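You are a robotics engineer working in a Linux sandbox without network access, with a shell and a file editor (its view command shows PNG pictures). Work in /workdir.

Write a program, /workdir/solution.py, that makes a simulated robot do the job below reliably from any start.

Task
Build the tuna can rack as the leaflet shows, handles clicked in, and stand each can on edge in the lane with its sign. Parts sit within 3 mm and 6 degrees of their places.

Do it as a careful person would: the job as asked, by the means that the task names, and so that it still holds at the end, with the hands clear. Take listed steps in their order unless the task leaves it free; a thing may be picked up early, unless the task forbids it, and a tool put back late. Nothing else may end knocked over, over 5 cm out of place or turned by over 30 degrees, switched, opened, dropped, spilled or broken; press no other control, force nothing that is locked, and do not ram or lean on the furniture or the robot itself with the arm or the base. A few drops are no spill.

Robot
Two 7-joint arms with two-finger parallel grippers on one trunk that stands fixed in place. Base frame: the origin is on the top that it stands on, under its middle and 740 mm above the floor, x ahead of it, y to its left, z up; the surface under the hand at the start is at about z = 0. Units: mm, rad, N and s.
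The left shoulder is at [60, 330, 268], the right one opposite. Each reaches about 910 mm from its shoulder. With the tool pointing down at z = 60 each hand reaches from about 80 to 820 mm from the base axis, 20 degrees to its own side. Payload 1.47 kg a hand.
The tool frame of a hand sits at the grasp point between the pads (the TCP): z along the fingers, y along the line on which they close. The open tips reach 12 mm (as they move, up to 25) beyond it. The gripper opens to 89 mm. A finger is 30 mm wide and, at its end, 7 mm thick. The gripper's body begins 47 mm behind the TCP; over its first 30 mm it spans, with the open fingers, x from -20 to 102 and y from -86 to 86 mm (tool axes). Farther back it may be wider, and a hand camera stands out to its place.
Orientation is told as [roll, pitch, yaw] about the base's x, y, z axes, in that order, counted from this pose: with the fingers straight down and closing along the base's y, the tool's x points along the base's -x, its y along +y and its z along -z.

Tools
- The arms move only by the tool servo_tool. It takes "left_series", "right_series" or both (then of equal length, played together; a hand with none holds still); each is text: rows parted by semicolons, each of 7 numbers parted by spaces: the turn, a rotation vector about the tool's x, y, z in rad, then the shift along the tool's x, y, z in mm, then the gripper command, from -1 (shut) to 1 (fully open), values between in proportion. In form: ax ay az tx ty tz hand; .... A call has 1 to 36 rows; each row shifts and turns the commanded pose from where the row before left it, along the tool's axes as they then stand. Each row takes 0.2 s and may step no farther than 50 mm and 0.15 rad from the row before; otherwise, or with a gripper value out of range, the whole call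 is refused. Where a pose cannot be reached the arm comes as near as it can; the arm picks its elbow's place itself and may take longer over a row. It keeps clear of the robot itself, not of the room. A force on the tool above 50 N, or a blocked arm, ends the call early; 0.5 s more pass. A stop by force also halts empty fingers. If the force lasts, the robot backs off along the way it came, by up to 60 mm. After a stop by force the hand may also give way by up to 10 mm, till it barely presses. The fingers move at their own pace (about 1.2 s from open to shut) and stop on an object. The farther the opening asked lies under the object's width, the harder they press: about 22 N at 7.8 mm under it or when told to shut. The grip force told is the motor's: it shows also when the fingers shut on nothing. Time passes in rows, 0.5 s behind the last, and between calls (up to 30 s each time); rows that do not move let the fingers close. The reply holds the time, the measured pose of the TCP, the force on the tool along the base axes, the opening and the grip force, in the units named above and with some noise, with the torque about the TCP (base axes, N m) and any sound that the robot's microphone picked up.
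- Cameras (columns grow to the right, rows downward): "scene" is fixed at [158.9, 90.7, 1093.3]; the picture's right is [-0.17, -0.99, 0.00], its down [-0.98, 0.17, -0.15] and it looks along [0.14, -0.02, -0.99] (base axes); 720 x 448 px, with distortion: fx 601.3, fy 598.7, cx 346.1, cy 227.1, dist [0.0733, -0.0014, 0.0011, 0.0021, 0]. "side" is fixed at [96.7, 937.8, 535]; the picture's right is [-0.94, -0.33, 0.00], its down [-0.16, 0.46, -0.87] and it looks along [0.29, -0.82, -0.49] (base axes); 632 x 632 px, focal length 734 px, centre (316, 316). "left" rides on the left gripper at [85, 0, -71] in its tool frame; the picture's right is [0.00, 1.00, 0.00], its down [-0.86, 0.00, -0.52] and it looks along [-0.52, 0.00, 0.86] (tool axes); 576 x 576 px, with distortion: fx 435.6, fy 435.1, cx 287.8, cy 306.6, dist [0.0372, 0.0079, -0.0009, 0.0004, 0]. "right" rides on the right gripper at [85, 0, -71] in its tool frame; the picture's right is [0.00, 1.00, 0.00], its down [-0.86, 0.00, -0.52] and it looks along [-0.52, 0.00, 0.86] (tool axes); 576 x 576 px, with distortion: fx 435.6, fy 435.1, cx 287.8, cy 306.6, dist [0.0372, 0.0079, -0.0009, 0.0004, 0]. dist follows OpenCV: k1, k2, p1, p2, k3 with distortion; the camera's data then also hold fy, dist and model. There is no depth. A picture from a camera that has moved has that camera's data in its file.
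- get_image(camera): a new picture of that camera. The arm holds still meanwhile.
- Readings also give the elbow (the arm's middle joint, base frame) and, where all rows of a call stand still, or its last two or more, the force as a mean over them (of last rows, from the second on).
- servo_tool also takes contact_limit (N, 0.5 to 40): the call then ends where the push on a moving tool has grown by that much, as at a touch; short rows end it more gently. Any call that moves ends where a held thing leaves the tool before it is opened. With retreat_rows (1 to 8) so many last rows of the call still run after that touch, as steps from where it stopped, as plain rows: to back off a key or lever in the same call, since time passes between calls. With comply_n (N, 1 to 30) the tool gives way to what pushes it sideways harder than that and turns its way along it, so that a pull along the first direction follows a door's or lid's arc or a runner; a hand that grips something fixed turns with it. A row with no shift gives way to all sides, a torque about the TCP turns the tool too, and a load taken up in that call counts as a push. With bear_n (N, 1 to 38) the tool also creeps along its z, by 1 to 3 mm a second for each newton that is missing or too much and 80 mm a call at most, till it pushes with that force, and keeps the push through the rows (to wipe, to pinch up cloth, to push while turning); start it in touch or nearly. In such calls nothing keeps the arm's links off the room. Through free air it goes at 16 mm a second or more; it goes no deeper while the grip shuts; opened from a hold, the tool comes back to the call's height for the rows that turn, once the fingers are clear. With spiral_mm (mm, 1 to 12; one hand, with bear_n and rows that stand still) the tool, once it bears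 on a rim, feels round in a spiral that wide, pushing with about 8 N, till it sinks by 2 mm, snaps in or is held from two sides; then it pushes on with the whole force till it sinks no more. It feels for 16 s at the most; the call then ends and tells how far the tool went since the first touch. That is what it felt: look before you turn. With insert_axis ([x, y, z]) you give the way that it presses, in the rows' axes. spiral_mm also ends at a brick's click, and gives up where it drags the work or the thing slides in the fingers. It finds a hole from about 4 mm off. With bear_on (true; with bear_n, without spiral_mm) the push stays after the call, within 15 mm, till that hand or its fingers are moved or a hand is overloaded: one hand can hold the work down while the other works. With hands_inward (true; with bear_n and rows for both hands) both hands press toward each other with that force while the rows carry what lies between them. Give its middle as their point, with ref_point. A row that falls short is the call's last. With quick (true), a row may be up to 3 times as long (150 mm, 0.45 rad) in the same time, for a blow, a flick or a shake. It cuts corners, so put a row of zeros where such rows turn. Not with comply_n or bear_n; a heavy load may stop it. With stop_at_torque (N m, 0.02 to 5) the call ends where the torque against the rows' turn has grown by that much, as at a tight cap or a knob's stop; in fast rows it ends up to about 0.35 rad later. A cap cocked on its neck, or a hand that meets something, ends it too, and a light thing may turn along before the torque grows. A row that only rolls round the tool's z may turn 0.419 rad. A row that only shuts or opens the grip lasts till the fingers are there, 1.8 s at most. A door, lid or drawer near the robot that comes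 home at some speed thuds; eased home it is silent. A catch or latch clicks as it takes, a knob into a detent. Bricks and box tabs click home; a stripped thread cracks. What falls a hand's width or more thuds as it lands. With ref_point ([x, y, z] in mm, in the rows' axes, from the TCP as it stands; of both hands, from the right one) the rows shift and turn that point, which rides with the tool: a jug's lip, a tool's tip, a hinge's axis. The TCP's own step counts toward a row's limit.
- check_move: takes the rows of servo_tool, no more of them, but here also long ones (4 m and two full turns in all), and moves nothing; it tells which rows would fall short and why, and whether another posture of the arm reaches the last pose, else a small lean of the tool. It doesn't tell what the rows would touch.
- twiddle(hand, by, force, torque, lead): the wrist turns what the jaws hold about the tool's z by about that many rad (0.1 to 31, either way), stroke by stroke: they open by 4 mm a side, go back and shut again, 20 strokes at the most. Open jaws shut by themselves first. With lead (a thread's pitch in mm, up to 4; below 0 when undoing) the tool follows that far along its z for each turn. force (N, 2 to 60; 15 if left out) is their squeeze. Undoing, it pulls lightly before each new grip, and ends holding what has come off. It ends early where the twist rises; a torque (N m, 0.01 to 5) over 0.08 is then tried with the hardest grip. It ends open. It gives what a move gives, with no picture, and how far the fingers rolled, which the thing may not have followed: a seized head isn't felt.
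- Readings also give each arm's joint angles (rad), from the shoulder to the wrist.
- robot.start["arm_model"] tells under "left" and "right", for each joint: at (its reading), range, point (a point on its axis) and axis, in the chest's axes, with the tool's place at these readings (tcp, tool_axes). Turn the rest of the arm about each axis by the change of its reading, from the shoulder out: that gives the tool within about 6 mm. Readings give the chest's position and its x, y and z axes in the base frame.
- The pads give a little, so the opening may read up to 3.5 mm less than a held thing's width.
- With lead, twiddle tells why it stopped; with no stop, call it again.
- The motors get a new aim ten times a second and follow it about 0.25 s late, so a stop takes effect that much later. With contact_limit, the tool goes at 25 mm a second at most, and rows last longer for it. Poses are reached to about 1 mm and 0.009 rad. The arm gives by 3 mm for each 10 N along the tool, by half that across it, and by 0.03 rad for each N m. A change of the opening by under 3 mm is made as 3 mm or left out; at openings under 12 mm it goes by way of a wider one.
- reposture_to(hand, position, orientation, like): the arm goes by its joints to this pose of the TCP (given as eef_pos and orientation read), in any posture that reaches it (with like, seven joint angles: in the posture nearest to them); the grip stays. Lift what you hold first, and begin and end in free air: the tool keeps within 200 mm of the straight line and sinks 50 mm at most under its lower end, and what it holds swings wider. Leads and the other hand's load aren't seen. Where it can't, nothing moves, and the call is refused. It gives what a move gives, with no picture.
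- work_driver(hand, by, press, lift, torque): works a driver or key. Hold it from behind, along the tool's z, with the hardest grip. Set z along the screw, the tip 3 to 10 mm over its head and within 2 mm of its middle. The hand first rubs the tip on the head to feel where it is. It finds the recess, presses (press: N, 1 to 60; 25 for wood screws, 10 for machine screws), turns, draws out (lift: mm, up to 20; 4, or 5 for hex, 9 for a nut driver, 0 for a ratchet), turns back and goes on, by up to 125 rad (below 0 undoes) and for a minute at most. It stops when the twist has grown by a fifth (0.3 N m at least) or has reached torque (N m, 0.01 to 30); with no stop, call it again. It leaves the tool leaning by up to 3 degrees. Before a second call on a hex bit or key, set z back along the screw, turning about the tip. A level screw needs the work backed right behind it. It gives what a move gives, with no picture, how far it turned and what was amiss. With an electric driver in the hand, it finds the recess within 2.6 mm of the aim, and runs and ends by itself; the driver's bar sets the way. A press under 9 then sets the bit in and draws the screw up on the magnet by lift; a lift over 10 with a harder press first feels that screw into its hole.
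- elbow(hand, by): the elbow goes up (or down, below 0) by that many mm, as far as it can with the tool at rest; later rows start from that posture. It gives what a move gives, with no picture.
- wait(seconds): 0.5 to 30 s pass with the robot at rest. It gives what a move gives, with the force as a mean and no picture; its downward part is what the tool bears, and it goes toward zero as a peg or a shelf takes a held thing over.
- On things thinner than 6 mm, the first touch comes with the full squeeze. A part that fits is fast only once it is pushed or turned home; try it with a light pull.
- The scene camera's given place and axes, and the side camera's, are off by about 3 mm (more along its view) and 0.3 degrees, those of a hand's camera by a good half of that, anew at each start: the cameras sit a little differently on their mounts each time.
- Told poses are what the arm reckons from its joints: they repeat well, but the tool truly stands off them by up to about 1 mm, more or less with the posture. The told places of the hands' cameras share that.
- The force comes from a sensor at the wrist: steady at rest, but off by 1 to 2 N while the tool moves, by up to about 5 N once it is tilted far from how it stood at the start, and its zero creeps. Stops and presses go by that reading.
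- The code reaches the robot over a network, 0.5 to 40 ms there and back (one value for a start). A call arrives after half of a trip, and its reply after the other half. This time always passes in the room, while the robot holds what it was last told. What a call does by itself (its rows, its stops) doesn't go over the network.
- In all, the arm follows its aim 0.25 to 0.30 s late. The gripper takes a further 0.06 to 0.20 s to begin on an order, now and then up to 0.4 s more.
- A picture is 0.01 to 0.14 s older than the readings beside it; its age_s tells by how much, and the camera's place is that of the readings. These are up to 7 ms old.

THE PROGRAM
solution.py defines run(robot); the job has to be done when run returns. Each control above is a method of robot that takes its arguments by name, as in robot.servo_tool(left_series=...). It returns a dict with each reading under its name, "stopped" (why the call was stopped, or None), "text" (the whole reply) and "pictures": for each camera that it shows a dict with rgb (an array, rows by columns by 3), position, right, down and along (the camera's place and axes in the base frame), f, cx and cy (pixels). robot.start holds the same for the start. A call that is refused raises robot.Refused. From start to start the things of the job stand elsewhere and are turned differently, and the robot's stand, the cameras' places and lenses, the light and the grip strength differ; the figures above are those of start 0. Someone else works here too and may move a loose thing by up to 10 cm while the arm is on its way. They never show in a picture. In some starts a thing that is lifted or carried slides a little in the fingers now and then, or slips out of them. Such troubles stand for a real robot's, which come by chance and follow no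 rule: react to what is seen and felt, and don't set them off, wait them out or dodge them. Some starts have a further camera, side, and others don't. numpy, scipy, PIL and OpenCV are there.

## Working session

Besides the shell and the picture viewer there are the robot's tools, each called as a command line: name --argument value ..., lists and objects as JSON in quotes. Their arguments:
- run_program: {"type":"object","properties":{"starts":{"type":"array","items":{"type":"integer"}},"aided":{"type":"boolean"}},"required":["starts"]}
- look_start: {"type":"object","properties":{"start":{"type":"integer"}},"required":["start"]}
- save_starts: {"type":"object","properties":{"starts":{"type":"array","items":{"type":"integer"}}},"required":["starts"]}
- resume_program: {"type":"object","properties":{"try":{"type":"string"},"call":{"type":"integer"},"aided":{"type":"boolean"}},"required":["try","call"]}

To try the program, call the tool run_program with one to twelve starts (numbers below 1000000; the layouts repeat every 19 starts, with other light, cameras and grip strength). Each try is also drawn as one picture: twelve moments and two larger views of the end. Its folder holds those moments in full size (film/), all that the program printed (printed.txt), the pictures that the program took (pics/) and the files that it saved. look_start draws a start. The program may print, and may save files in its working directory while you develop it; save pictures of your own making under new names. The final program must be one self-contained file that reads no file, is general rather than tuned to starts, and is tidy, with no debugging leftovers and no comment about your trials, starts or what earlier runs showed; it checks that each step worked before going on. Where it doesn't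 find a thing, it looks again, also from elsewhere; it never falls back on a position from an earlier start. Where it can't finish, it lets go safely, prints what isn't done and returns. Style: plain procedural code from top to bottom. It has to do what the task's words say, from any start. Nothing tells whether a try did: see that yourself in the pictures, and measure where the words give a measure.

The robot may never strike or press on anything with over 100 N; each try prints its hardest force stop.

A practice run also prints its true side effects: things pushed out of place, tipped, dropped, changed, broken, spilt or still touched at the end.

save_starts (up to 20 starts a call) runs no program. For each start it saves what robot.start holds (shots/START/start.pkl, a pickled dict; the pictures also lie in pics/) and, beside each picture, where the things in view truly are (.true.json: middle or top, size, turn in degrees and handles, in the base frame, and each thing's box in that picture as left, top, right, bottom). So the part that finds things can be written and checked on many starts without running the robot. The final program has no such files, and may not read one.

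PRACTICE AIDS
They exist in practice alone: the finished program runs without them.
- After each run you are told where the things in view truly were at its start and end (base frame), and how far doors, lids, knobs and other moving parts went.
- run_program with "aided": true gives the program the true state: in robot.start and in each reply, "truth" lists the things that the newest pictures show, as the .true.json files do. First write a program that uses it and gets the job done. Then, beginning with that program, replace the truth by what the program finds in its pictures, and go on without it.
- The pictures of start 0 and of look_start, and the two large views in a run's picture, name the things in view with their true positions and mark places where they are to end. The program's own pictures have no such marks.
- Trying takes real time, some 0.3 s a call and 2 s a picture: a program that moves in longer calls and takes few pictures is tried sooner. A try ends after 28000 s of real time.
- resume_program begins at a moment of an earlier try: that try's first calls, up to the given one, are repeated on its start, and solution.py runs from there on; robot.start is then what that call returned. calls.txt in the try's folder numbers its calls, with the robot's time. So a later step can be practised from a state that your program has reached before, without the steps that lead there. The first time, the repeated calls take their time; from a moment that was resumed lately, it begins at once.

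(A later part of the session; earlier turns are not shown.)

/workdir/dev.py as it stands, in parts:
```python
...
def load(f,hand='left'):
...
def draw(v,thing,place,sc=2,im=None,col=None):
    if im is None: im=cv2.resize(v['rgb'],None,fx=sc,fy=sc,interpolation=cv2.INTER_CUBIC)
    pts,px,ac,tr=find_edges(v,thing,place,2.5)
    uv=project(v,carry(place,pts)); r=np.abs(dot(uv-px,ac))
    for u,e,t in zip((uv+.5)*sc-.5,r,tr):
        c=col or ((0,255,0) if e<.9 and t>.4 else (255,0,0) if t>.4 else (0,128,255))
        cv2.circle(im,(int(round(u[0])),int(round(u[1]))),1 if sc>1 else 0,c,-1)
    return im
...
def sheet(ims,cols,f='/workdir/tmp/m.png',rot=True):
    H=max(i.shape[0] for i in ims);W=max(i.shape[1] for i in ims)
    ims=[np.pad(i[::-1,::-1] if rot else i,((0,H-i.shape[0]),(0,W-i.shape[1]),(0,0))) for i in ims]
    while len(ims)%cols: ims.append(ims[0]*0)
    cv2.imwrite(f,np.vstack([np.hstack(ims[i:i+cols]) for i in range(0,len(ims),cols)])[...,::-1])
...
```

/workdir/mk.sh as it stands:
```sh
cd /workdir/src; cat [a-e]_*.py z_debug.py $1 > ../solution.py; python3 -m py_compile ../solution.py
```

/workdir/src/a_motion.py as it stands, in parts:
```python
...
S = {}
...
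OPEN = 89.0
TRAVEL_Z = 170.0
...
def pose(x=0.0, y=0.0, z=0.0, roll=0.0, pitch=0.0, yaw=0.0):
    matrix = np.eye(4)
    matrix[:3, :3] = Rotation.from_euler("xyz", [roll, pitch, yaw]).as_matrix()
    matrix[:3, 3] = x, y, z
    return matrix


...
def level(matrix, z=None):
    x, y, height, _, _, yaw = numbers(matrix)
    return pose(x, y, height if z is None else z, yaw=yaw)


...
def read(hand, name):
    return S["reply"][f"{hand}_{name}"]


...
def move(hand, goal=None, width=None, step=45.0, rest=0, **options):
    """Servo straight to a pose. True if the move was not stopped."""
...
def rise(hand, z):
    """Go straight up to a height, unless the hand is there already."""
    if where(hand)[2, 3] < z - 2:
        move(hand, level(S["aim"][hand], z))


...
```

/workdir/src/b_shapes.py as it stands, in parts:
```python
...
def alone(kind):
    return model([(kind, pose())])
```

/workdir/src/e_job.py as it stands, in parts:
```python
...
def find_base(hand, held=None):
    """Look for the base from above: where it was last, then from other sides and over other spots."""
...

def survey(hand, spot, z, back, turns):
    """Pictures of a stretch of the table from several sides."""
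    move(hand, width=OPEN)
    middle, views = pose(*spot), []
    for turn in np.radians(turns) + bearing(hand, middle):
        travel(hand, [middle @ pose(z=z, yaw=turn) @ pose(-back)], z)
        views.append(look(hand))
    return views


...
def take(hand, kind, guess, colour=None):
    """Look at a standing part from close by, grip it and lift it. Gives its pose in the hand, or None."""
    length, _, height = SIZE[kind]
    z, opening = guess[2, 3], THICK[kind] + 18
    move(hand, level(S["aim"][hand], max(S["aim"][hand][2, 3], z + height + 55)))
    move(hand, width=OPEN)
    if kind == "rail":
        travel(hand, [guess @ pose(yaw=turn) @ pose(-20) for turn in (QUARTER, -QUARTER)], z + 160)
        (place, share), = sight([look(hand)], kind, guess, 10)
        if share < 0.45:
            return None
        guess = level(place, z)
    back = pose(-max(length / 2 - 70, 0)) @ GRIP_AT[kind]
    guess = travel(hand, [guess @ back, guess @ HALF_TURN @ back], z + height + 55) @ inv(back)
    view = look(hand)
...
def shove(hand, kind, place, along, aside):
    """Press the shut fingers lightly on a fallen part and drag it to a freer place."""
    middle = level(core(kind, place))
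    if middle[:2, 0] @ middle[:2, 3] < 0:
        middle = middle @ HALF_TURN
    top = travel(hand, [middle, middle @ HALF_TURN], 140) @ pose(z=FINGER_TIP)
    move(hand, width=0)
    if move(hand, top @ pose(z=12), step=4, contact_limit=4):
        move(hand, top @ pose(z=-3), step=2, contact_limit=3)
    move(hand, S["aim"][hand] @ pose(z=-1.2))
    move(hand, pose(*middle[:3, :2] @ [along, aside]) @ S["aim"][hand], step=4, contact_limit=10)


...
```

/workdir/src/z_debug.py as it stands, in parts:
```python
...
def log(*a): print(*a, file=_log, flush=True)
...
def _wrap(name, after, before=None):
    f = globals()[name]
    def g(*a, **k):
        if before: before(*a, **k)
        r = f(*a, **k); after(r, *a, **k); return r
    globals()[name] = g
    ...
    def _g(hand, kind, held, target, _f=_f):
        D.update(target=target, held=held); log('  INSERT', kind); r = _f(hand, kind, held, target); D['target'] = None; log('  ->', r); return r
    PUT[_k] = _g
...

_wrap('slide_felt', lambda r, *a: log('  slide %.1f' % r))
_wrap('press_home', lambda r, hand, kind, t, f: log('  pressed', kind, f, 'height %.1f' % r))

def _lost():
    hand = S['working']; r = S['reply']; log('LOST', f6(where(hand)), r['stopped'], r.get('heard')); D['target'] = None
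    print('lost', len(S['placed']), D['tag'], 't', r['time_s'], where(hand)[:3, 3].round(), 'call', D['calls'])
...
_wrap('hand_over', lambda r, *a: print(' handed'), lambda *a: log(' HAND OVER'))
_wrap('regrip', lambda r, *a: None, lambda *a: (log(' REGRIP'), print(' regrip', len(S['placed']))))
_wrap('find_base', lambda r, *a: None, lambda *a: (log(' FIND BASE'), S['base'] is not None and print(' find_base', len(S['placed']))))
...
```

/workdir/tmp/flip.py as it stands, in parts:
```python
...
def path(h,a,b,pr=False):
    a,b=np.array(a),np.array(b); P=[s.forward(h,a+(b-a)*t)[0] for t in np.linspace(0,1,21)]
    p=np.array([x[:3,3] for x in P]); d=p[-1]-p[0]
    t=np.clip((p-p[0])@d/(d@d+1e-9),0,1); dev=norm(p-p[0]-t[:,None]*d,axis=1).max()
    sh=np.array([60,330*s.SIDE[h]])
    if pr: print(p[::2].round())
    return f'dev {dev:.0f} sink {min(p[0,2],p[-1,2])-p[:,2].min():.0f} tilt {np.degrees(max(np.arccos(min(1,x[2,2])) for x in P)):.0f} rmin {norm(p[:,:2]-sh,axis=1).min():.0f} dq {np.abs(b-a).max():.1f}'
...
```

run_program --starts '[38,40,48,46]' --aided true

```text
start 38: the program ran to its end; ended at 912 s after 507 calls; force stops 0; side effects: none; picture: runs/023_start38/film.png
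truly, at the start (base frame, mm): can rack base middle [302.0, 104.0, 7.0], turned -19.0 degrees; lane panel middle [415.0, 510.0, 30.0], turned 0.0 degrees; lane panel middle [415.0, 465.0, 30.0], turned 0.0 degrees; lane panel middle [415.0, 420.0, 30.0], turned 0.0 degrees; lane panel middle [415.0, 375.0, 30.0], turned 0.0 degrees; cross rail middle [290.0, 430.0, 27.0], turned -90.0 degrees; cross rail middle [245.0, 430.0, 27.0], turned -90.0 degrees; brine sign middle [265.0, -200.0, 28.0], turned -90.0 degrees; brine tuna can middle [456.0, -285.0, 43.0], turned 180.0 degrees; brine tuna can middle [366.0, -115.0, 43.0], turned -180.0 degrees; oil sign middle [265.0, -285.0, 28.0], turned -90.0 degrees; oil tuna can middle [456.0, -115.0, 43.0], turned 180.0 degrees; oil tuna can middle [366.0, -200.0, 43.0], turned -180.0 degrees; chilli sign middle [265.0, -115.0, 28.0], turned -90.0 degrees; chilli tuna can middle [456.0, -200.0, 43.0], turned 180.0 degrees; chilli tuna can middle [366.0, -285.0, 43.0], turned -180.0 degrees
truly, at the end (base frame, mm): can rack base middle [297.0, 93.0, 7.0], turned -20.0 degrees; lane panel middle [327.0, 95.0, 26.0], turned -110.0 degrees; lane panel middle [276.0, 114.0, 26.0], turned -110.0 degrees; lane panel middle [379.0, 76.0, 26.0], turned -110.0 degrees; lane panel middle [224.0, 133.0, 26.0], turned -110.0 degrees; cross rail middle [328.0, 174.0, 33.0], turned -20.0 degrees; cross rail middle [276.0, 35.0, 33.0], turned 160.0 degrees; brine sign middle [265.0, -200.0, 28.0], turned -90.0 degrees; brine tuna can middle [456.0, -285.0, 43.0], turned 180.0 degrees; brine tuna can middle [366.0, -115.0, 43.0], turned -180.0 degrees; oil sign middle [265.0, -285.0, 28.0], turned -90.0 degrees; oil tuna can middle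 [456.0, -115.0, 43.0], turned 180.0 degrees; oil tuna can middle [366.0, -200.0, 43.0], turned -180.0 degrees; chilli sign middle [265.0, -115.0, 28.0], turned -90.0 degrees; chilli tuna can middle [456.0, -200.0, 43.0], turned 180.0 degrees; chilli tuna can middle [366.0, -285.0, 43.0], turned -180.0 degrees
lost 2 put panel t 153.8 [372. 292. 170.] call 102
fallen panel [(378, 219, 3, 90)] call 116
fallen panel [(378, 219, 3, 90)] call 169
 grab False
 shove (65, 0)
fallen panel [(386, 220, 3, 90)] call 253
 grab [55. 21. 20.]
 handed
 find_base 3
 regrip 3
lost 5 put rail t 683.9 [290. 384. 170.] call 388
fallen rail [(237, 383, 25, 91)] call 402
fallen rail [(237, 382, 24, 90)] call 426
 grab [-55.  19.  17.]
 handed
 regrip 5
The rack is built and filled.

start 40: the program ran to its end; ended at 1608 s after 732 calls; force stops 0; side effects: none; picture: runs/023_start40/film.png
truly, at the start (base frame, mm): can rack base middle [246.0, 87.0, 7.0], turned -86.0 degrees; lane panel middle [365.0, 510.0, 30.0], turned 0.0 degrees; lane panel middle [365.0, 465.0, 30.0], turned 0.0 degrees; lane panel middle [365.0, 420.0, 30.0], turned 0.0 degrees; lane panel middle [365.0, 375.0, 30.0], turned 0.0 degrees; cross rail middle [240.0, 430.0, 27.0], turned -90.0 degrees; cross rail middle [195.0, 430.0, 27.0], turned -90.0 degrees; brine sign middle [215.0, -200.0, 28.0], turned -90.0 degrees; brine tuna can middle [406.0, -285.0, 43.0], turned -180.0 degrees; brine tuna can middle [316.0, -115.0, 43.0], turned -180.0 degrees; oil sign middle [215.0, -285.0, 28.0], turned -90.0 degrees; oil tuna can middle [406.0, -115.0, 43.0], turned -180.0 degrees; oil tuna can middle [316.0, -200.0, 43.0], turned -180.0 degrees; chilli sign middle [215.0, -115.0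, 28.0], turned -90.0 degrees; chilli tuna can middle [406.0, -200.0, 43.0], turned -180.0 degrees; chilli tuna can middle [316.0, -285.0, 43.0], turned -180.0 degrees
truly, at the end (base frame, mm): can rack base middle [244.0, 103.0, 7.0], turned -85.0 degrees; lane panel middle [263.0, 22.0, 26.0], turned -175.0 degrees; lane panel middle [250.0, 161.0, 17.0], turned 6.0 degrees; lane panel middle [253.0, 131.0, 26.0], turned -175.0 degrees; lane panel middle [258.0, 76.0, 26.0], turned 5.0 degrees; cross rail middle [215.0, 94.0, 65.0], turned -110.0 degrees; cross rail middle [237.0, 171.0, 38.0], turned -107.0 degrees; brine sign middle [215.0, -200.0, 28.0], turned -90.0 degrees; brine tuna can middle [406.0, -285.0, 43.0], turned -180.0 degrees; brine tuna can middle [316.0, -115.0, 43.0], turned -180.0 degrees; oil sign middle [215.0, -285.0, 28.0], turned -90.0 degrees; oil tuna can middle [406.0, -115.0, 43.0], turned -180.0 degrees; oil tuna can middle [316.0, -200.0, 43.0], turned -180.0 degrees; chilli sign middle [215.0, -115.0, 28.0], turned -90.0 degrees; chilli tuna can middle [406.0, -200.0, 43.0], turned -180.0 degrees; chilli tuna can middle [316.0, -285.0, 43.0], turned -180.0 degrees
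lost 1 put panel t 108.3 [258. 124. 170.] call 70
fallen panel [(251, 131, 17, 91)] call 84
 grab False
 shove (65, 0)
fallen panel [(251, 187, 26, 2)] call 158
 grab [-5.  0. 44.]
 find_base 1
 regrip 1
lost 4 put rail t 511.9 [240. 134. 170.] call 302
fallen rail [(331, 245, 23, 145)] call 317
 grab False
 shove (65, 0)
fallen rail [] call 335
 regrip 4
lost 4 put rail t 715.3 [218.  89. 204.] call 401
fallen rail [] call 415
fallen rail [] call 439
fallen rail [(173, 89, 57, 150)] call 449
 grab False
 shove (65, 0)
fallen rail [] call 467
fallen rail [] call 477
fallen rail [(174, 421, 14, 48)] call 494
 grab False
 shove (65, 0)
fallen rail [(200, 410, 36, 154)] call 553
 grab False
 shove (0, 35)
fallen rail [] call 571
fallen rail [] call 593
fallen rail [(498, 293, 15, 165)] call 610
 grab False
 shove (65, 0)
fallen rail [] call 627
fallen rail [] call 649
fallen rail [] call 668
fallen rail [] call 687
Stopped: found no rail to take. Not put in: rail, rail.
lost 4 pick rail t 1599.6 [302. 506. 340.] call 694

start 48: the program ran to its end; ended at 946 s after 599 calls; force stops 0; side effects: none; picture: runs/023_start48/film.png
truly, at the start (base frame, mm): can rack base middle [257.0, 49.0, 7.0], turned 160.0 degrees; lane panel middle [370.0, 460.0, 30.0], turned -1.0 degrees; lane panel middle [370.0, 415.0, 30.0], turned -1.0 degrees; lane panel middle [369.0, 370.0, 30.0], turned -1.0 degrees; lane panel middle [369.0, 325.0, 30.0], turned -1.0 degrees; cross rail middle [244.0, 381.0, 27.0], turned -91.0 degrees; cross rail middle [199.0, 382.0, 27.0], turned -91.0 degrees; brine sign middle [215.0, -250.0, 28.0], turned -90.0 degrees; brine tuna can middle [406.0, -335.0, 43.0], turned -180.0 degrees; brine tuna can middle [316.0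, -165.0, 43.0], turned -180.0 degrees; oil sign middle [215.0, -335.0, 28.0], turned -90.0 degrees; oil tuna can middle [406.0, -165.0, 43.0], turned -180.0 degrees; oil tuna can middle [316.0, -250.0, 43.0], turned -180.0 degrees; chilli sign middle [215.0, -165.0, 28.0], turned -90.0 degrees; chilli tuna can middle [406.0, -250.0, 43.0], turned -180.0 degrees; chilli tuna can middle [316.0, -335.0, 43.0], turned -180.0 degrees
truly, at the end (base frame, mm): can rack base middle [257.0, 46.0, 7.0], turned 159.0 degrees; lane panel middle [227.0, 44.0, 26.0], turned -111.0 degrees; lane panel middle [330.0, 5.0, 26.0], turned -111.0 degrees; lane panel middle [175.0, 64.0, 26.0], turned -111.0 degrees; lane panel middle [278.0, 25.0, 26.0], turned -111.0 degrees; cross rail middle [226.0, -35.0, 33.0], turned -21.0 degrees; cross rail middle [279.0, 104.0, 33.0], turned 159.0 degrees; brine sign middle [215.0, -250.0, 28.0], turned -90.0 degrees; brine tuna can middle [406.0, -335.0, 43.0], turned -180.0 degrees; brine tuna can middle [316.0, -165.0, 43.0], turned -180.0 degrees; oil sign middle [215.0, -335.0, 28.0], turned -90.0 degrees; oil tuna can middle [406.0, -165.0, 43.0], turned -180.0 degrees; oil tuna can middle [316.0, -250.0, 43.0], turned -180.0 degrees; chilli sign middle [215.0, -165.0, 28.0], turned -90.0 degrees; chilli tuna can middle [406.0, -250.0, 43.0], turned -180.0 degrees; chilli tuna can middle [316.0, -335.0, 43.0], turned -180.0 degrees
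lost 0 pick panel t 63.8 [376. 370.  75.] call 38
fallen panel [(371, 415, 30, 0), (371, 371, 30, 0), (370, 325, 30, 0)] call 53
 regrip 0
 regrip 0
 regrip 1
lost 3 put panel t 365.3 [328. 240. 170.] call 252
fallen panel [(335, 174, 3, 90)] call 266
fallen panel [(335, 174, 3, 90)] call 290
 grab [55. 21. 20.]
 handed
 regrip 3
lost 5 put rail t 689.7 [246. 375. 138.] call 427
fallen rail [(226, 382, 19, 115)] call 443
fallen rail [(227, 382, 20, 115)] call 467
 grab [-28.  19.  17.]
 handed
 regrip 5
The rack is built and filled.

start 46: the program ran to its end; ended at 1815 s after 795 calls; force stops 1, the hardest at 54 N; side effects: none; picture: runs/023_start46/film.png
truly, at the start (base frame, mm): can rack base middle [342.0, 111.0, 7.0], turned -94.0 degrees; lane panel middle [415.0, 510.0, 30.0], turned 0.0 degrees; lane panel middle [415.0, 465.0, 30.0], turned 0.0 degrees; lane panel middle [415.0, 420.0, 30.0], turned 0.0 degrees; lane panel middle [415.0, 375.0, 30.0], turned 0.0 degrees; cross rail middle [290.0, 430.0, 27.0], turned -90.0 degrees; cross rail middle [245.0, 430.0, 27.0], turned -90.0 degrees; brine sign middle [265.0, -200.0, 28.0], turned -90.0 degrees; brine tuna can middle [456.0, -285.0, 43.0], turned 180.0 degrees; brine tuna can middle [366.0, -115.0, 43.0], turned -180.0 degrees; oil sign middle [265.0, -285.0, 28.0], turned -90.0 degrees; oil tuna can middle [456.0, -115.0, 43.0], turned 180.0 degrees; oil tuna can middle [366.0, -200.0, 43.0], turned -180.0 degrees; chilli sign middle [265.0, -115.0, 28.0], turned -90.0 degrees; chilli tuna can middle [456.0, -200.0, 43.0], turned 180.0 degrees; chilli tuna can middle [366.0, -285.0, 43.0], turned -180.0 degrees
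truly, at the end (base frame, mm): can rack base middle [347.0, 139.0, 7.0], turned -93.0 degrees; lane panel middle [395.0, 192.0, 17.0], turned 0.0 degrees; lane panel middle [357.0, 111.0, 26.0], turned -3.0 degrees; lane panel middle [362.0, 221.0, 26.0], turned -3.0 degrees; lane panel middle [354.0, 56.0, 26.0], turned 177.0 degrees; cross rail middle [427.0, 365.0, 27.0], turned -111.0 degrees; cross rail middle [284.0, 142.0, 33.0], turned -93.0 degrees; brine sign middle [265.0, -200.0, 28.0], turned -90.0 degrees; brine tuna can middle [456.0, -285.0, 43.0], turned 180.0 degrees; brine tuna can middle [366.0, -115.0, 43.0], turned -180.0 degrees; oil sign middle [265.0, -285.0, 28.0], turned -90.0 degrees; oil tuna can middle [456.0, -115.0, 43.0], turned 180.0 degrees; oil tuna can middle [366.0, -200.0, 43.0], turned -180.0 degrees; chilli sign middle [265.0, -115.0, 28.0], turned -90.0 degrees; chilli tuna can middle [456.0, -200.0, 43.0], turned 180.0 degrees; chilli tuna can middle [366.0, -285.0, 43.0], turned -180.0 degrees
lost 2 put panel t 150.8 [352. 151. 170.] call 99
fallen panel [] call 113
 regrip 2
fallen panel [] call 244
fallen panel [] call 254
fallen panel [] call 271
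fallen panel [] call 288
fallen panel [(345, 165, 16, 90)] call 305
 grab False
 shove (65, 0)
fallen panel [(395, 164, 22, 102)] call 379
 grab False
 shove (0, 35)
fallen panel [(361, 167, 26, 1), (363, 221, 26, 1), (358, 111, 26, 1)] call 463
 grab [-5.  0. 44.]
 find_base 3
 regrip 3
lost 4 put rail t 1072.7 [314. 322. 170.] call 546
fallen rail [(247, 438, 27, 0), (399, 362, 29, 138)] call 560
 grab False
 shove (65, 0)
fallen rail [(247, 438, 27, 0)] call 578
fallen rail [(412, 364, 27, 146)] call 632
 grab False
 shove (65, 0)
fallen rail [] call 649
fallen rail [] call 659
fallen rail [] call 676
fallen rail [] call 693
fallen rail [(547, 211, 14, 157)] call 710
 grab False
 shove (65, 0)
fallen rail [] call 727
fallen rail [] call 744
fallen rail [] call 763
fallen rail [] call 782
Stopped: found no rail to take. Not put in: rail.
lost 5 pick rail t 1806.2 [302. 506. 340.] call 789
```

```bash
cd /workdir && cat > tmp/lg.py <<'E'
import sys,re
# compact log viewer: run, first pattern occurrence n, lines
L=open(f'/workdir/runs/{sys.argv[1]}/log.txt').read().split('\n')
idx=[i for i,l in enumerate(L) if re.search(sys.argv[2],l)]
i=idx[int(sys.argv[3])]; n=int(sys.argv[4]); keep=sys.argv[5] if len(sys.argv)>5 else ''
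for l in L[i:i+n]:
    if keep and not re.search(keep,l): continue
    l=re.sub(r"off \[.*?\] ","",l); l=re.sub(r" T \S+ \S+ \S+","",l); l=l.replace("{'contact_limit': ","{"); l=re.sub(r'\s+',' ',l)
    if ' rp ' in l: l=re.sub(r'\] \[(.*?)\]',lambda m:'] j5=%s'%m[1].split(', ')[4],l,1)
    print(l[:170])
E
python3 tmp/lg.py 023_start38 GRAB 0 75 'TOUCH|STOP|SHOVE|grabbed|w [0-9.]+ [12][0-9]\.'; echo; python3 tmp/lg.py 023_start40 GRAB 0 75 'TOUCH|STOP|SHOVE|grabbed|w [0-9.]+ [12][0-9]\.'; grep -h STOP runs/023*/log.txt | cut -c1-250
```

```text
 t319.0 l [325.5 231.7 66.4 | 2 3 2918] F 0.6 0.3 0.0 w 50.4 0.0 {4} TOUCH 
 t335.4 l [431.8 207.1 28.7 | 4 2 2916] F 0.5 0.5 0.4 w 50.4 0.0 {3} TOUCH 
 t349.5 l [310.6 234.8 65.9 | 2 2 2919] F 0.6 1.1 0.1 w 50.4 0.0 {4} TOUCH 
 t366.0 l [446.9 204.0 27.8 | 2 2 2918] F 0.2 0.7 -0.2 w 50.4 0.1 {3} TOUCH 
 t382.2 l [351.1 225.0 36.4 | 3 2 2916] F 0.3 0.2 0.8 w 50.4 0.3 {3} TOUCH 
 t398.8 l [405.7 212.8 28.6 | 3 2 2917] F -0.2 0.6 0.7 w 50.4 0.1 {3} TOUCH 
 t414.8 l [378.8 219.3 36.6 | 4 2 2918] F 0.8 0.3 0.5 w 50.4 0.1 {3} TOUCH 
 grabbed False
 SHOVE (65, 0)
 t423.9 l [378.0 218.8 140.1 | 4 3 2918] F 0.2 0.2 0.2 w 0.0 23.3 
 t429.4 l [378.2 218.7 40.1 | 2 2 2918] F 0.2 0.2 0.3 w 0.0 22.3 {4} 
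 t431.4 l [378.2 218.7 30.3 | 2 2 2918] F 0.1 0.4 0.3 w 0.0 22.3 {3} TOUCH 
 t432.2 l [378.3 218.6 30.3 | 2 2 2918] F -0.6 0.5 2.8 w 0.0 22.4 

 t164.3 l [304.7 136.6 61.9 | 14 7 -3047] F -0.6 -0.1 1.2 w 50.8 0.4 {4} TOUCH 
 t177.2 l [195.3 126.7 61.5 | 14 9 -3047] F -0.3 0.0 1.1 w 50.8 0.3 {4} TOUCH 
 t190.1 l [319.9 137.9 61.6 | 12 7 -3046] F -0.4 0.0 0.9 w 50.8 0.0 {4} TOUCH 
 t203.0 l [180.2 125.3 60.9 | 12 7 -3047] F -0.2 -0.2 0.0 w 50.8 0.1 {4} TOUCH 
 t215.9 l [277.9 134.4 61.6 | 12 7 -3047] F -0.7 -0.1 1.0 w 50.8 0.3 {4} TOUCH 
 t228.5 l [221.8 129.4 61.6 | 12 5 -3048] F -0.5 -0.3 1.4 w 50.8 0.4 {4} TOUCH 
 t241.1 l [249.9 132.1 61.6 | 12 3 -3047] F -0.5 -0.1 1.1 w 50.8 0.3 {4} TOUCH 
 grabbed False
 SHOVE (65, 0)
 t249.5 l [250.3 131.6 139.5 | 3 0 -3047] F -0.2 0.0 0.0 w 0.0 22.9 
 t254.4 l [251.1 130.8 54.8 | 3 0 -3047] F -0.1 0.0 0.1 w 0.0 22.7 {4} 
 t256.4 l [250.7 131.5 44.6 | 3 0 -3047] F 0.0 -0.2 0.8 w 0.0 23.3 {3} TOUCH 
 t257.1 l [250.7 131.5 44.5 | 3 0 -3047] F -0.7 0.6 3.2 w 0.0 21.8 
 t258.6 l [260.4 131.7 44.6 | 3 0 -3047] F 0.2 -0.4 2.9 w 0.0 22.7 {10} TOUCH 
   t1577.5 l [529.7 271.2 50.7 | 21 -5 -1611] off [-0.0 0.0 0.0 | -0 0 -0] F -0.1 -0.5 0.5 T 0.06 0.03 0.01 w 85.6 1.8  STOP stopped in row 1 (left hand): the force on the tool passed its limit at 54 N (the readings are from after the stop); the comm
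```

```bash
cd /workdir && cat > tmp/fv.py <<'E'
import sys,re; sys.path.insert(0,'/workdir')
from dev import *
# show middle survey view for each fallen search: run[:i,j]
ims=[]
for a in sys.argv[1:]:
    run,sel=a.split(':'); L=open(f'/workdir/runs/{run}/log.txt').read().split('\n'); groups=[]; looks=[]
    for i,l in enumerate(L):
        if l.startswith('  look'):
            looks.append(l.split()[1]); m=pickle.load(open(f'/workdir/runs/{run}/{looks[-1]}.pkl','rb'))
            hs=[pickle.load(open(f'/workdir/runs/{run}/{k}.pkl','rb'))['hand'][2,3] for k in looks[-3:]]
            if len(hs)==3 and all(abs(h-280)<3 for h in hs):
                F=[]
                for k in L[i+1:i+5]:
                    q=re.match(r'  fallen (\w+) \[(.*?)\]',k)
                    if q: n=np.array(q[2].replace('|','').split(),float); F.append((q[1],pose(*n[:3],*n[3:]/1000)))
                groups.append((looks[-2],F)); looks=[]
    for j in map(int,sel.split(',')):
        name,F=groups[j]; v=load(f'/workdir/runs/{run}/{name}'); im=v['rgb'].copy()
        for kind,p in F: draw(v,alone(kind),p,1,im)
        im=im[::-1,::-1][110:510,88:488].copy(); cv2.putText(im,f'{run[-2:]}:{j} {name}',(5,15),0,.5,(255,0,0),2); ims.append(im)
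sheet(ims,4,rot=False)
E
python3 tmp/fv.py 023_start38:1,2 023_start40:0,1,2,3 023_start46:0,5,6,7,8,10
```

```text
(no output)
```

View /workdir/tmp/m.png

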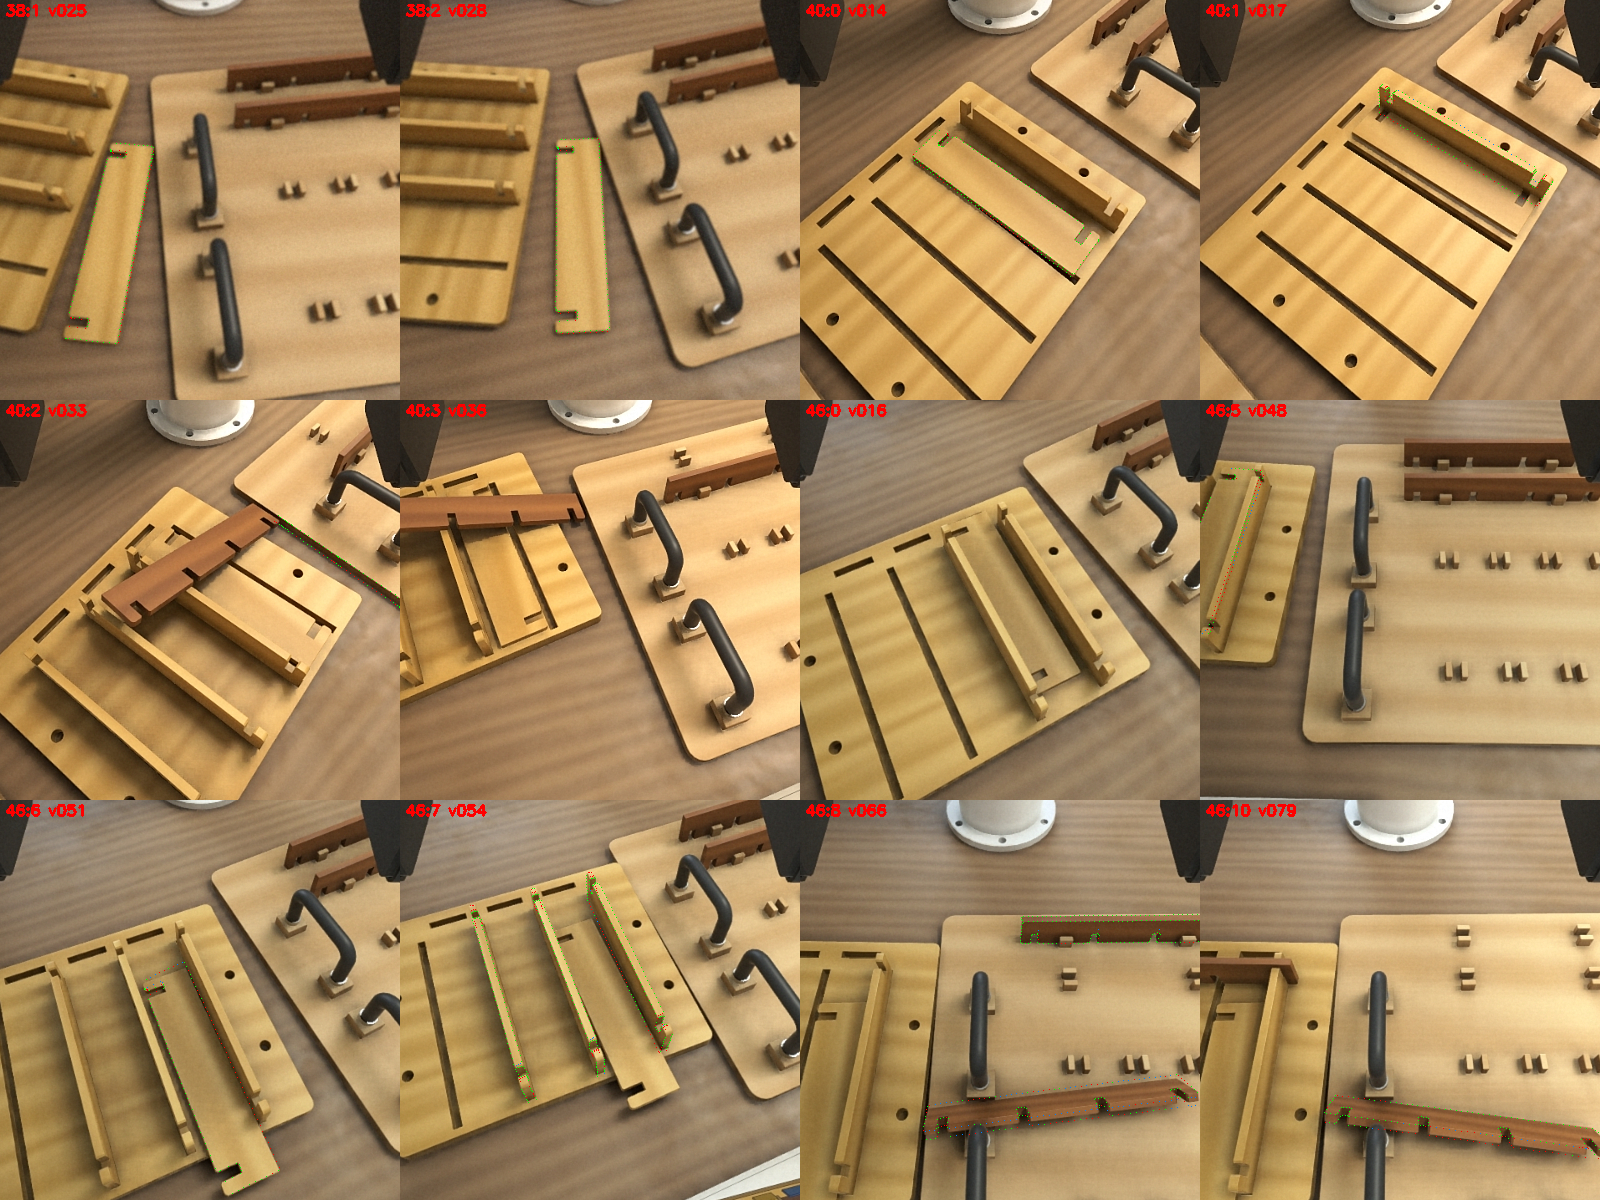

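```bash
cd /workdir && python3 tmp/lg.py 023_start38 SHOVE 0 12 | tail -6;echo;  python3 tmp/lg.py 023_start46 SHOVE 0 12 | tail -6; echo; python3 tmp/lg.py 023_start46 SHOVE 4 12 | tail -6; echo; python3 tmp/lg.py 023_start48 'HAND OVER' 0 46; python3 tmp/lg.py 023_start48 'PICK' 0 90 'slide|LOST|REGRIP|held|w [4-9]\.[0-9] [0-9]\.'
```

```text
 t431.4 l [378.2 218.7 30.3 | 2 2 2918] F 0.1 0.4 0.3 w 0.0 22.3 {3} TOUCH 
 t432.2 l [378.3 218.6 30.3 | 2 2 2918] F -0.6 0.5 2.8 w 0.0 22.4 
 t433.8 l [390.6 216.4 30.4 | 2 3 2918] F 0.7 0.5 3.0 w 0.0 21.7 {10} TOUCH 
 t435.7 l [390.2 216.3 28.6 | 2 0 2918] F 0.4 0.2 -0.2 w 88.7 0.1 
 t437.1 l [389.9 215.9 169.5 | 3 3 2918] F 0.3 0.2 -0.5 w 88.7 0.0 
 t439.5 l rp [363.5 171.0 280.0 | 0 0 1294] j5=-0.01 w 88.7 

 t727.3 l [345.7 164.6 44.4 | 2 -1 3051] F 0.4 -0.6 0.4 w 0.0 23.4 {3} TOUCH 
 t728.1 l [345.9 164.5 44.4 | 2 0 3051] F -0.3 -0.4 2.7 w 0.0 22.2 
 t732.1 l [409.9 159.2 44.5 | 2 0 3051] F -1.6 -1.2 4.3 w 0.0 22.0 {10} 
 t734.7 l [409.9 158.9 45.1 | 0 -1 3053] F -1.8 -1.6 2.9 w 91.2 0.1 
 t735.9 l [410.1 159.0 170.8 | 2 2 3054] F 0.6 -0.6 0.0 w 88.8 0.0 
 t738.6 l rp [315.7 122.4 280.0 | 0 0 1103] j5=-0.003 w 88.8 

 t1575.4 l [548.8 275.0 53.0 | 0 4 -1601] F 0.4 -0.6 0.3 w 0.0 22.2 {10} 
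 t1577.5 l [529.7 271.2 50.7 | 21 -5 -1611] F -0.1 -0.5 0.5 w 85.6 1.8 STOP stopped in row 1 (left hand): the force on the tool passed its limit at 54 N (the readings are
 t1578.7 l [530.1 271.0 168.6 | -14 -2 -1611] F 0.5 -0.1 -0.3 w 88.8 0.1 {'stops so far': '1, the hardest at 54 N'}
 t1582.9 l rp [523.2 142.9 280.0 | 0 0 1328] j5=-0.016 w 88.8 {'stops so far': '1, the hardest at 54 N'}
 t1584.1 l [523.5 142.3 280.1 | -3 0 1332] F 0.6 -0.2 0.2 w 88.8 0.1 {'stops so far': '1, the hardest at 54 N'}
 look v102 left pick rail

 HAND OVER
 t515.8 l [388.4 163.7 170.4 | 0 0 2958] F 0.3 -0.4 0.0 w 39.9 22.4 
 t518.0 l rp [395.0 -60.0 221.1 | 0 0 3142] j5=-0.01 w 39.9 
 t520.0 l [395.0 -60.4 220.9 | -4 2 -3140] F 0.2 -0.1 -0.2 w 39.9 22.0 
 t523.4 l [395.2 -18.9 220.3 | 1571 0 3141] F -0.1 0.5 0.2 w 39.9 22.1 
 t526.0 r rp [330.0 -40.0 330.0 | 0 0 0] j5=0.007 w 88.9 
 t528.0 r [329.6 -39.7 329.6 | -0 4 -3] F -0.4 -0.5 0.4 w 88.9 0.0 
 t529.8 r [329.7 -39.8 329.4 | -0 4 -3] F -0.5 -0.5 0.3 w 23.6 0.0 
 t533.8 r [330.1 -39.6 243.6 | -0 4 -3] F -0.5 -0.5 0.4 w 23.6 0.1 {5} 
 t534.9 r [329.6 -40.7 243.6 | -3 5 0] F -0.6 -1.6 0.3 w 6.1 22.6 
 t535.9 l [395.0 -18.6 220.6 | 1571 0 -3140] F 0.1 0.5 0.2 w 52.1 0.0 
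 t537.3 l [394.7 22.0 220.0 | 1571 0 -3140] F 0.2 0.5 0.3 w 52.1 0.0 
 t538.8 r [329.4 -40.4 329.6 | -2 5 -4] F -0.3 -0.6 0.2 w 6.1 22.3 
 t540.2 l [394.7 171.0 220.3 | 1569 0 -3138] F 0.2 0.7 0.8 w 52.1 0.1 
 t543.2 l [394.9 159.7 220.7 | -3 0 -3138] F 0.2 -0.5 -0.2 w 52.1 0.1 
 t545.2 l rp [330.0 380.0 250.0 | 0 0 -1571] j5=0.005 w 52.1 
 t546.4 l [329.9 380.2 250.4 | -4 0 -1572] F 0.3 -0.3 -0.1 w 52.1 0.0 
 t549.8 r rp [180.1 72.3 170.0 | 0 0 -1929] j5=0.014 w 6.1 
 t551.1 r [179.7 71.6 109.8 | 3 0 -1926] F -0.6 -0.6 -0.2 w 6.1 22.6 
 look v040 right put panel
 base [256.7 46.6 14.1 | -4 1 2781] moved [1.8 -0.8 0.1 | -4 1 -2] share 0.65 truth-est -0.8 1.4 -0.1 yaw 0.7 tilt 0
 t552.0 r [165.7 78.4 109.6 | 3 0 -1926] F -0.4 -0.6 -0.1 w 6.1 22.5 
 t554.1 r [165.9 78.8 72.4 | 3 0 -1926] F -0.5 -0.4 0.1 w 6.1 22.7 {5} 
 t556.6 r [165.6 79.7 57.4 | 3 7 -1929] F -0.7 -0.7 0.7 w 6.1 22.8 {3} TOUCH 
 slide -0.8
 REGRIP
 t557.8 r [165.6 78.9 57.4 | -2 -5 -1927] F -0.6 -0.5 0.5 w 12.9 0.1 
 t559.3 r [166.0 78.5 92.9 | -2 -4 -1929] F -0.6 -0.5 0.2 w 12.9 0.0 
 t560.1 r [165.2 78.3 109.6 | -2 0 -1928] F -0.7 0.0 0.9 w 12.9 0.0 
 t562.0 r [165.0 78.4 109.2 | -2 0 -1928] F -0.7 -0.4 0.2 w 88.9 0.0 
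 t563.0 r [165.0 78.5 170.3 | -2 2 -1928] F 0.0 -0.8 0.0 w 88.9 0.0 
 t563.8 r rp [169.6 89.1 170.0 | 0 0 -1932] j5=0.007 w 88.9 
 t565.2 r [169.4 89.3 109.2 | -2 0 -1928] F -0.4 -0.4 0.3 w 88.9 0.1 
 look v041 right put panel
 sight panel [162.6 71.6 13.8 | 1 1 -1930] moved [-2.2 -0.4 -0.4 | 1 1 2] share 0.68 truth-est 1.3 0.9 0.2 yaw 0.6 tilt 0
 t566.8 r [164.5 76.2 89.7 | -2 -2 -1928] F -0.5 -0.4 0.3 w 24.3 0.0 
 t567.5 r [164.5 76.2 89.7 | -2 -2 -1928] F -0.3 -0.5 0.4 w 24.3 0.0 
 t569.3 r [164.2 75.9 57.9 | -2 -2 -1928] F -0.6 -0.6 0.6 w 24.3 0.1 {6} 
 t570.7 r [164.2 75.9 57.8 | -2 -2 -1928] F -0.5 -0.6 0.6 w 6.1 22.2 
 t571.7 r [164.2 76.1 78.0 | -2 -2 -1928] F -0.5 -0.2 0.2 w 6.1 22.3 
 t572.9 r [164.0 75.9 170.1 | -2 -4 -1929] F -0.5 -0.6 0.0 w 6.1 22.6 
 t573.7 r rp [176.9 68.7 170.0 | 0 0 -1932] j5=0.016 w 6.1 
 t575.0 r [176.5 68.7 109.6 | -2 -2 -1929] F -0.4 -0.5 0.1 w 6.1 22.1 
 look v042 right put panel
 held panel [4.6 -0.0 -43.7 | 1 0 -3] moved [0.1 -0.0 -0.0 | 1 0 -3] share 0.45 truth-est 1.6 -0.2 0.1 yaw 0.7 tilt 0
 base [256.8 46.8 14.2 | -6 2 2779] moved [-0.1 -0.3 0.1 | -6 2 -1] share 0.62 truth-est -0.8 1.7 -0.2 yaw 0.7 tilt 0
LOST [375.5 370.3 74.8 | 0 2 3129] None None
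 held panel [4.7 -1.0 -44.1 | 1 -0 -4] moved [-0.1 -1.0 -0.0 | 1 -0 -4] share 0.44 truth-est -0.0 1.8 -5.5 yaw -0.3 tilt 1
 slide 7.0
 REGRIP/workdir/tmp/lg.py:9: DeprecationWarning: 'count' is passed as positional argument
  if ' rp ' in l: l=re.sub(r'\] \[(.*?)\]',lambda m:'] j5=%s'%m[1].split(', ')[4],l,1)
/workdir/tmp/lg.py:9: DeprecationWarning: 'count' is passed as positional argument
  if ' rp ' in l: l=re.sub(r'\] \[(.*?)\]',lambda m:'] j5=%s'%m[1].split(', ')[4],l,1)
/workdir/tmp/lg.py:9: DeprecationWarning: 'count' is passed as positional argument
  if ' rp ' in l: l=re.sub(r'\] \[(.*?)\]',lambda m:'] j5=%s'%m[1].split(', ')[4],l,1)
/workdir/tmp/lg.py:9: DeprecationWarning: 'count' is passed as positional argument
  if ' rp ' in l: l=re.sub(r'\] \[(.*?)\]',lambda m:'] j5=%s'%m[1].split(', ')[4],l,1)
```

```bash
cd /workdir && sed -i "s/,l,1)/,l,count=1)/" tmp/lg.py && python3 - <<'E'
e=open('src/e_job.py').read()
e=e.replace('''    """Pictures of a stretch of the table from several sides."""
    move(hand, width=OPEN)
''','''    """Pictures of a stretch of the table from several sides."""
    open_above(hand, TRAVEL_Z)
''')
e=e.replace('''def survey(hand''','''def open_above(hand, z):
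    rise(hand, z)
    move(hand, width=OPEN)


def survey(hand''')
e=e.replace('''    move(hand, level(S["aim"][hand], max(S["aim"][hand][2, 3], z + height + 55)))
    move(hand, width=OPEN)
''','''    open_above(hand, TRAVEL_Z)
''')
e=e.replace('''[along, aside]) @ S["aim"][hand], step=4, contact_limit=10)
''','''[along, aside]) @ S["aim"][hand], step=2, contact_limit=15)
    open_above(hand, TRAVEL_Z)
    find_base(hand)
''')
open('src/e_job.py','w').write(e)
z=open('src/z_debug.py').read()
z=z.replace("def _lost():","def _lost():\n    D['lift'] = D.get('lift', 0)")
z+='''
_wrap('slide_felt', lambda r, *a: r > 2 and print(' slide', len(S['placed']), round(r, 1)))
'''
z=z.replace("(log(' REGRIP'), print(' regrip', len(S['placed'])))","log(' REGRIP')")
z=z.replace("_wrap('slide_felt', lambda r, *a: log('  slide %.1f' % r))","_wrap('slide_felt', lambda r, *a: log('  slide %.1f' % r))\n_wrap('press_home', lambda r, *a: r > 1 and print(' high', len(S['placed']), round(r, 1)))")
z=z.replace("log('  ->', r); return r","log('  ->', r); r or print(' not in', len(S['placed'])); return r")
open('src/z_debug.py','w').write(z)
E
sh mk.sh
```

```text
(no output)
```

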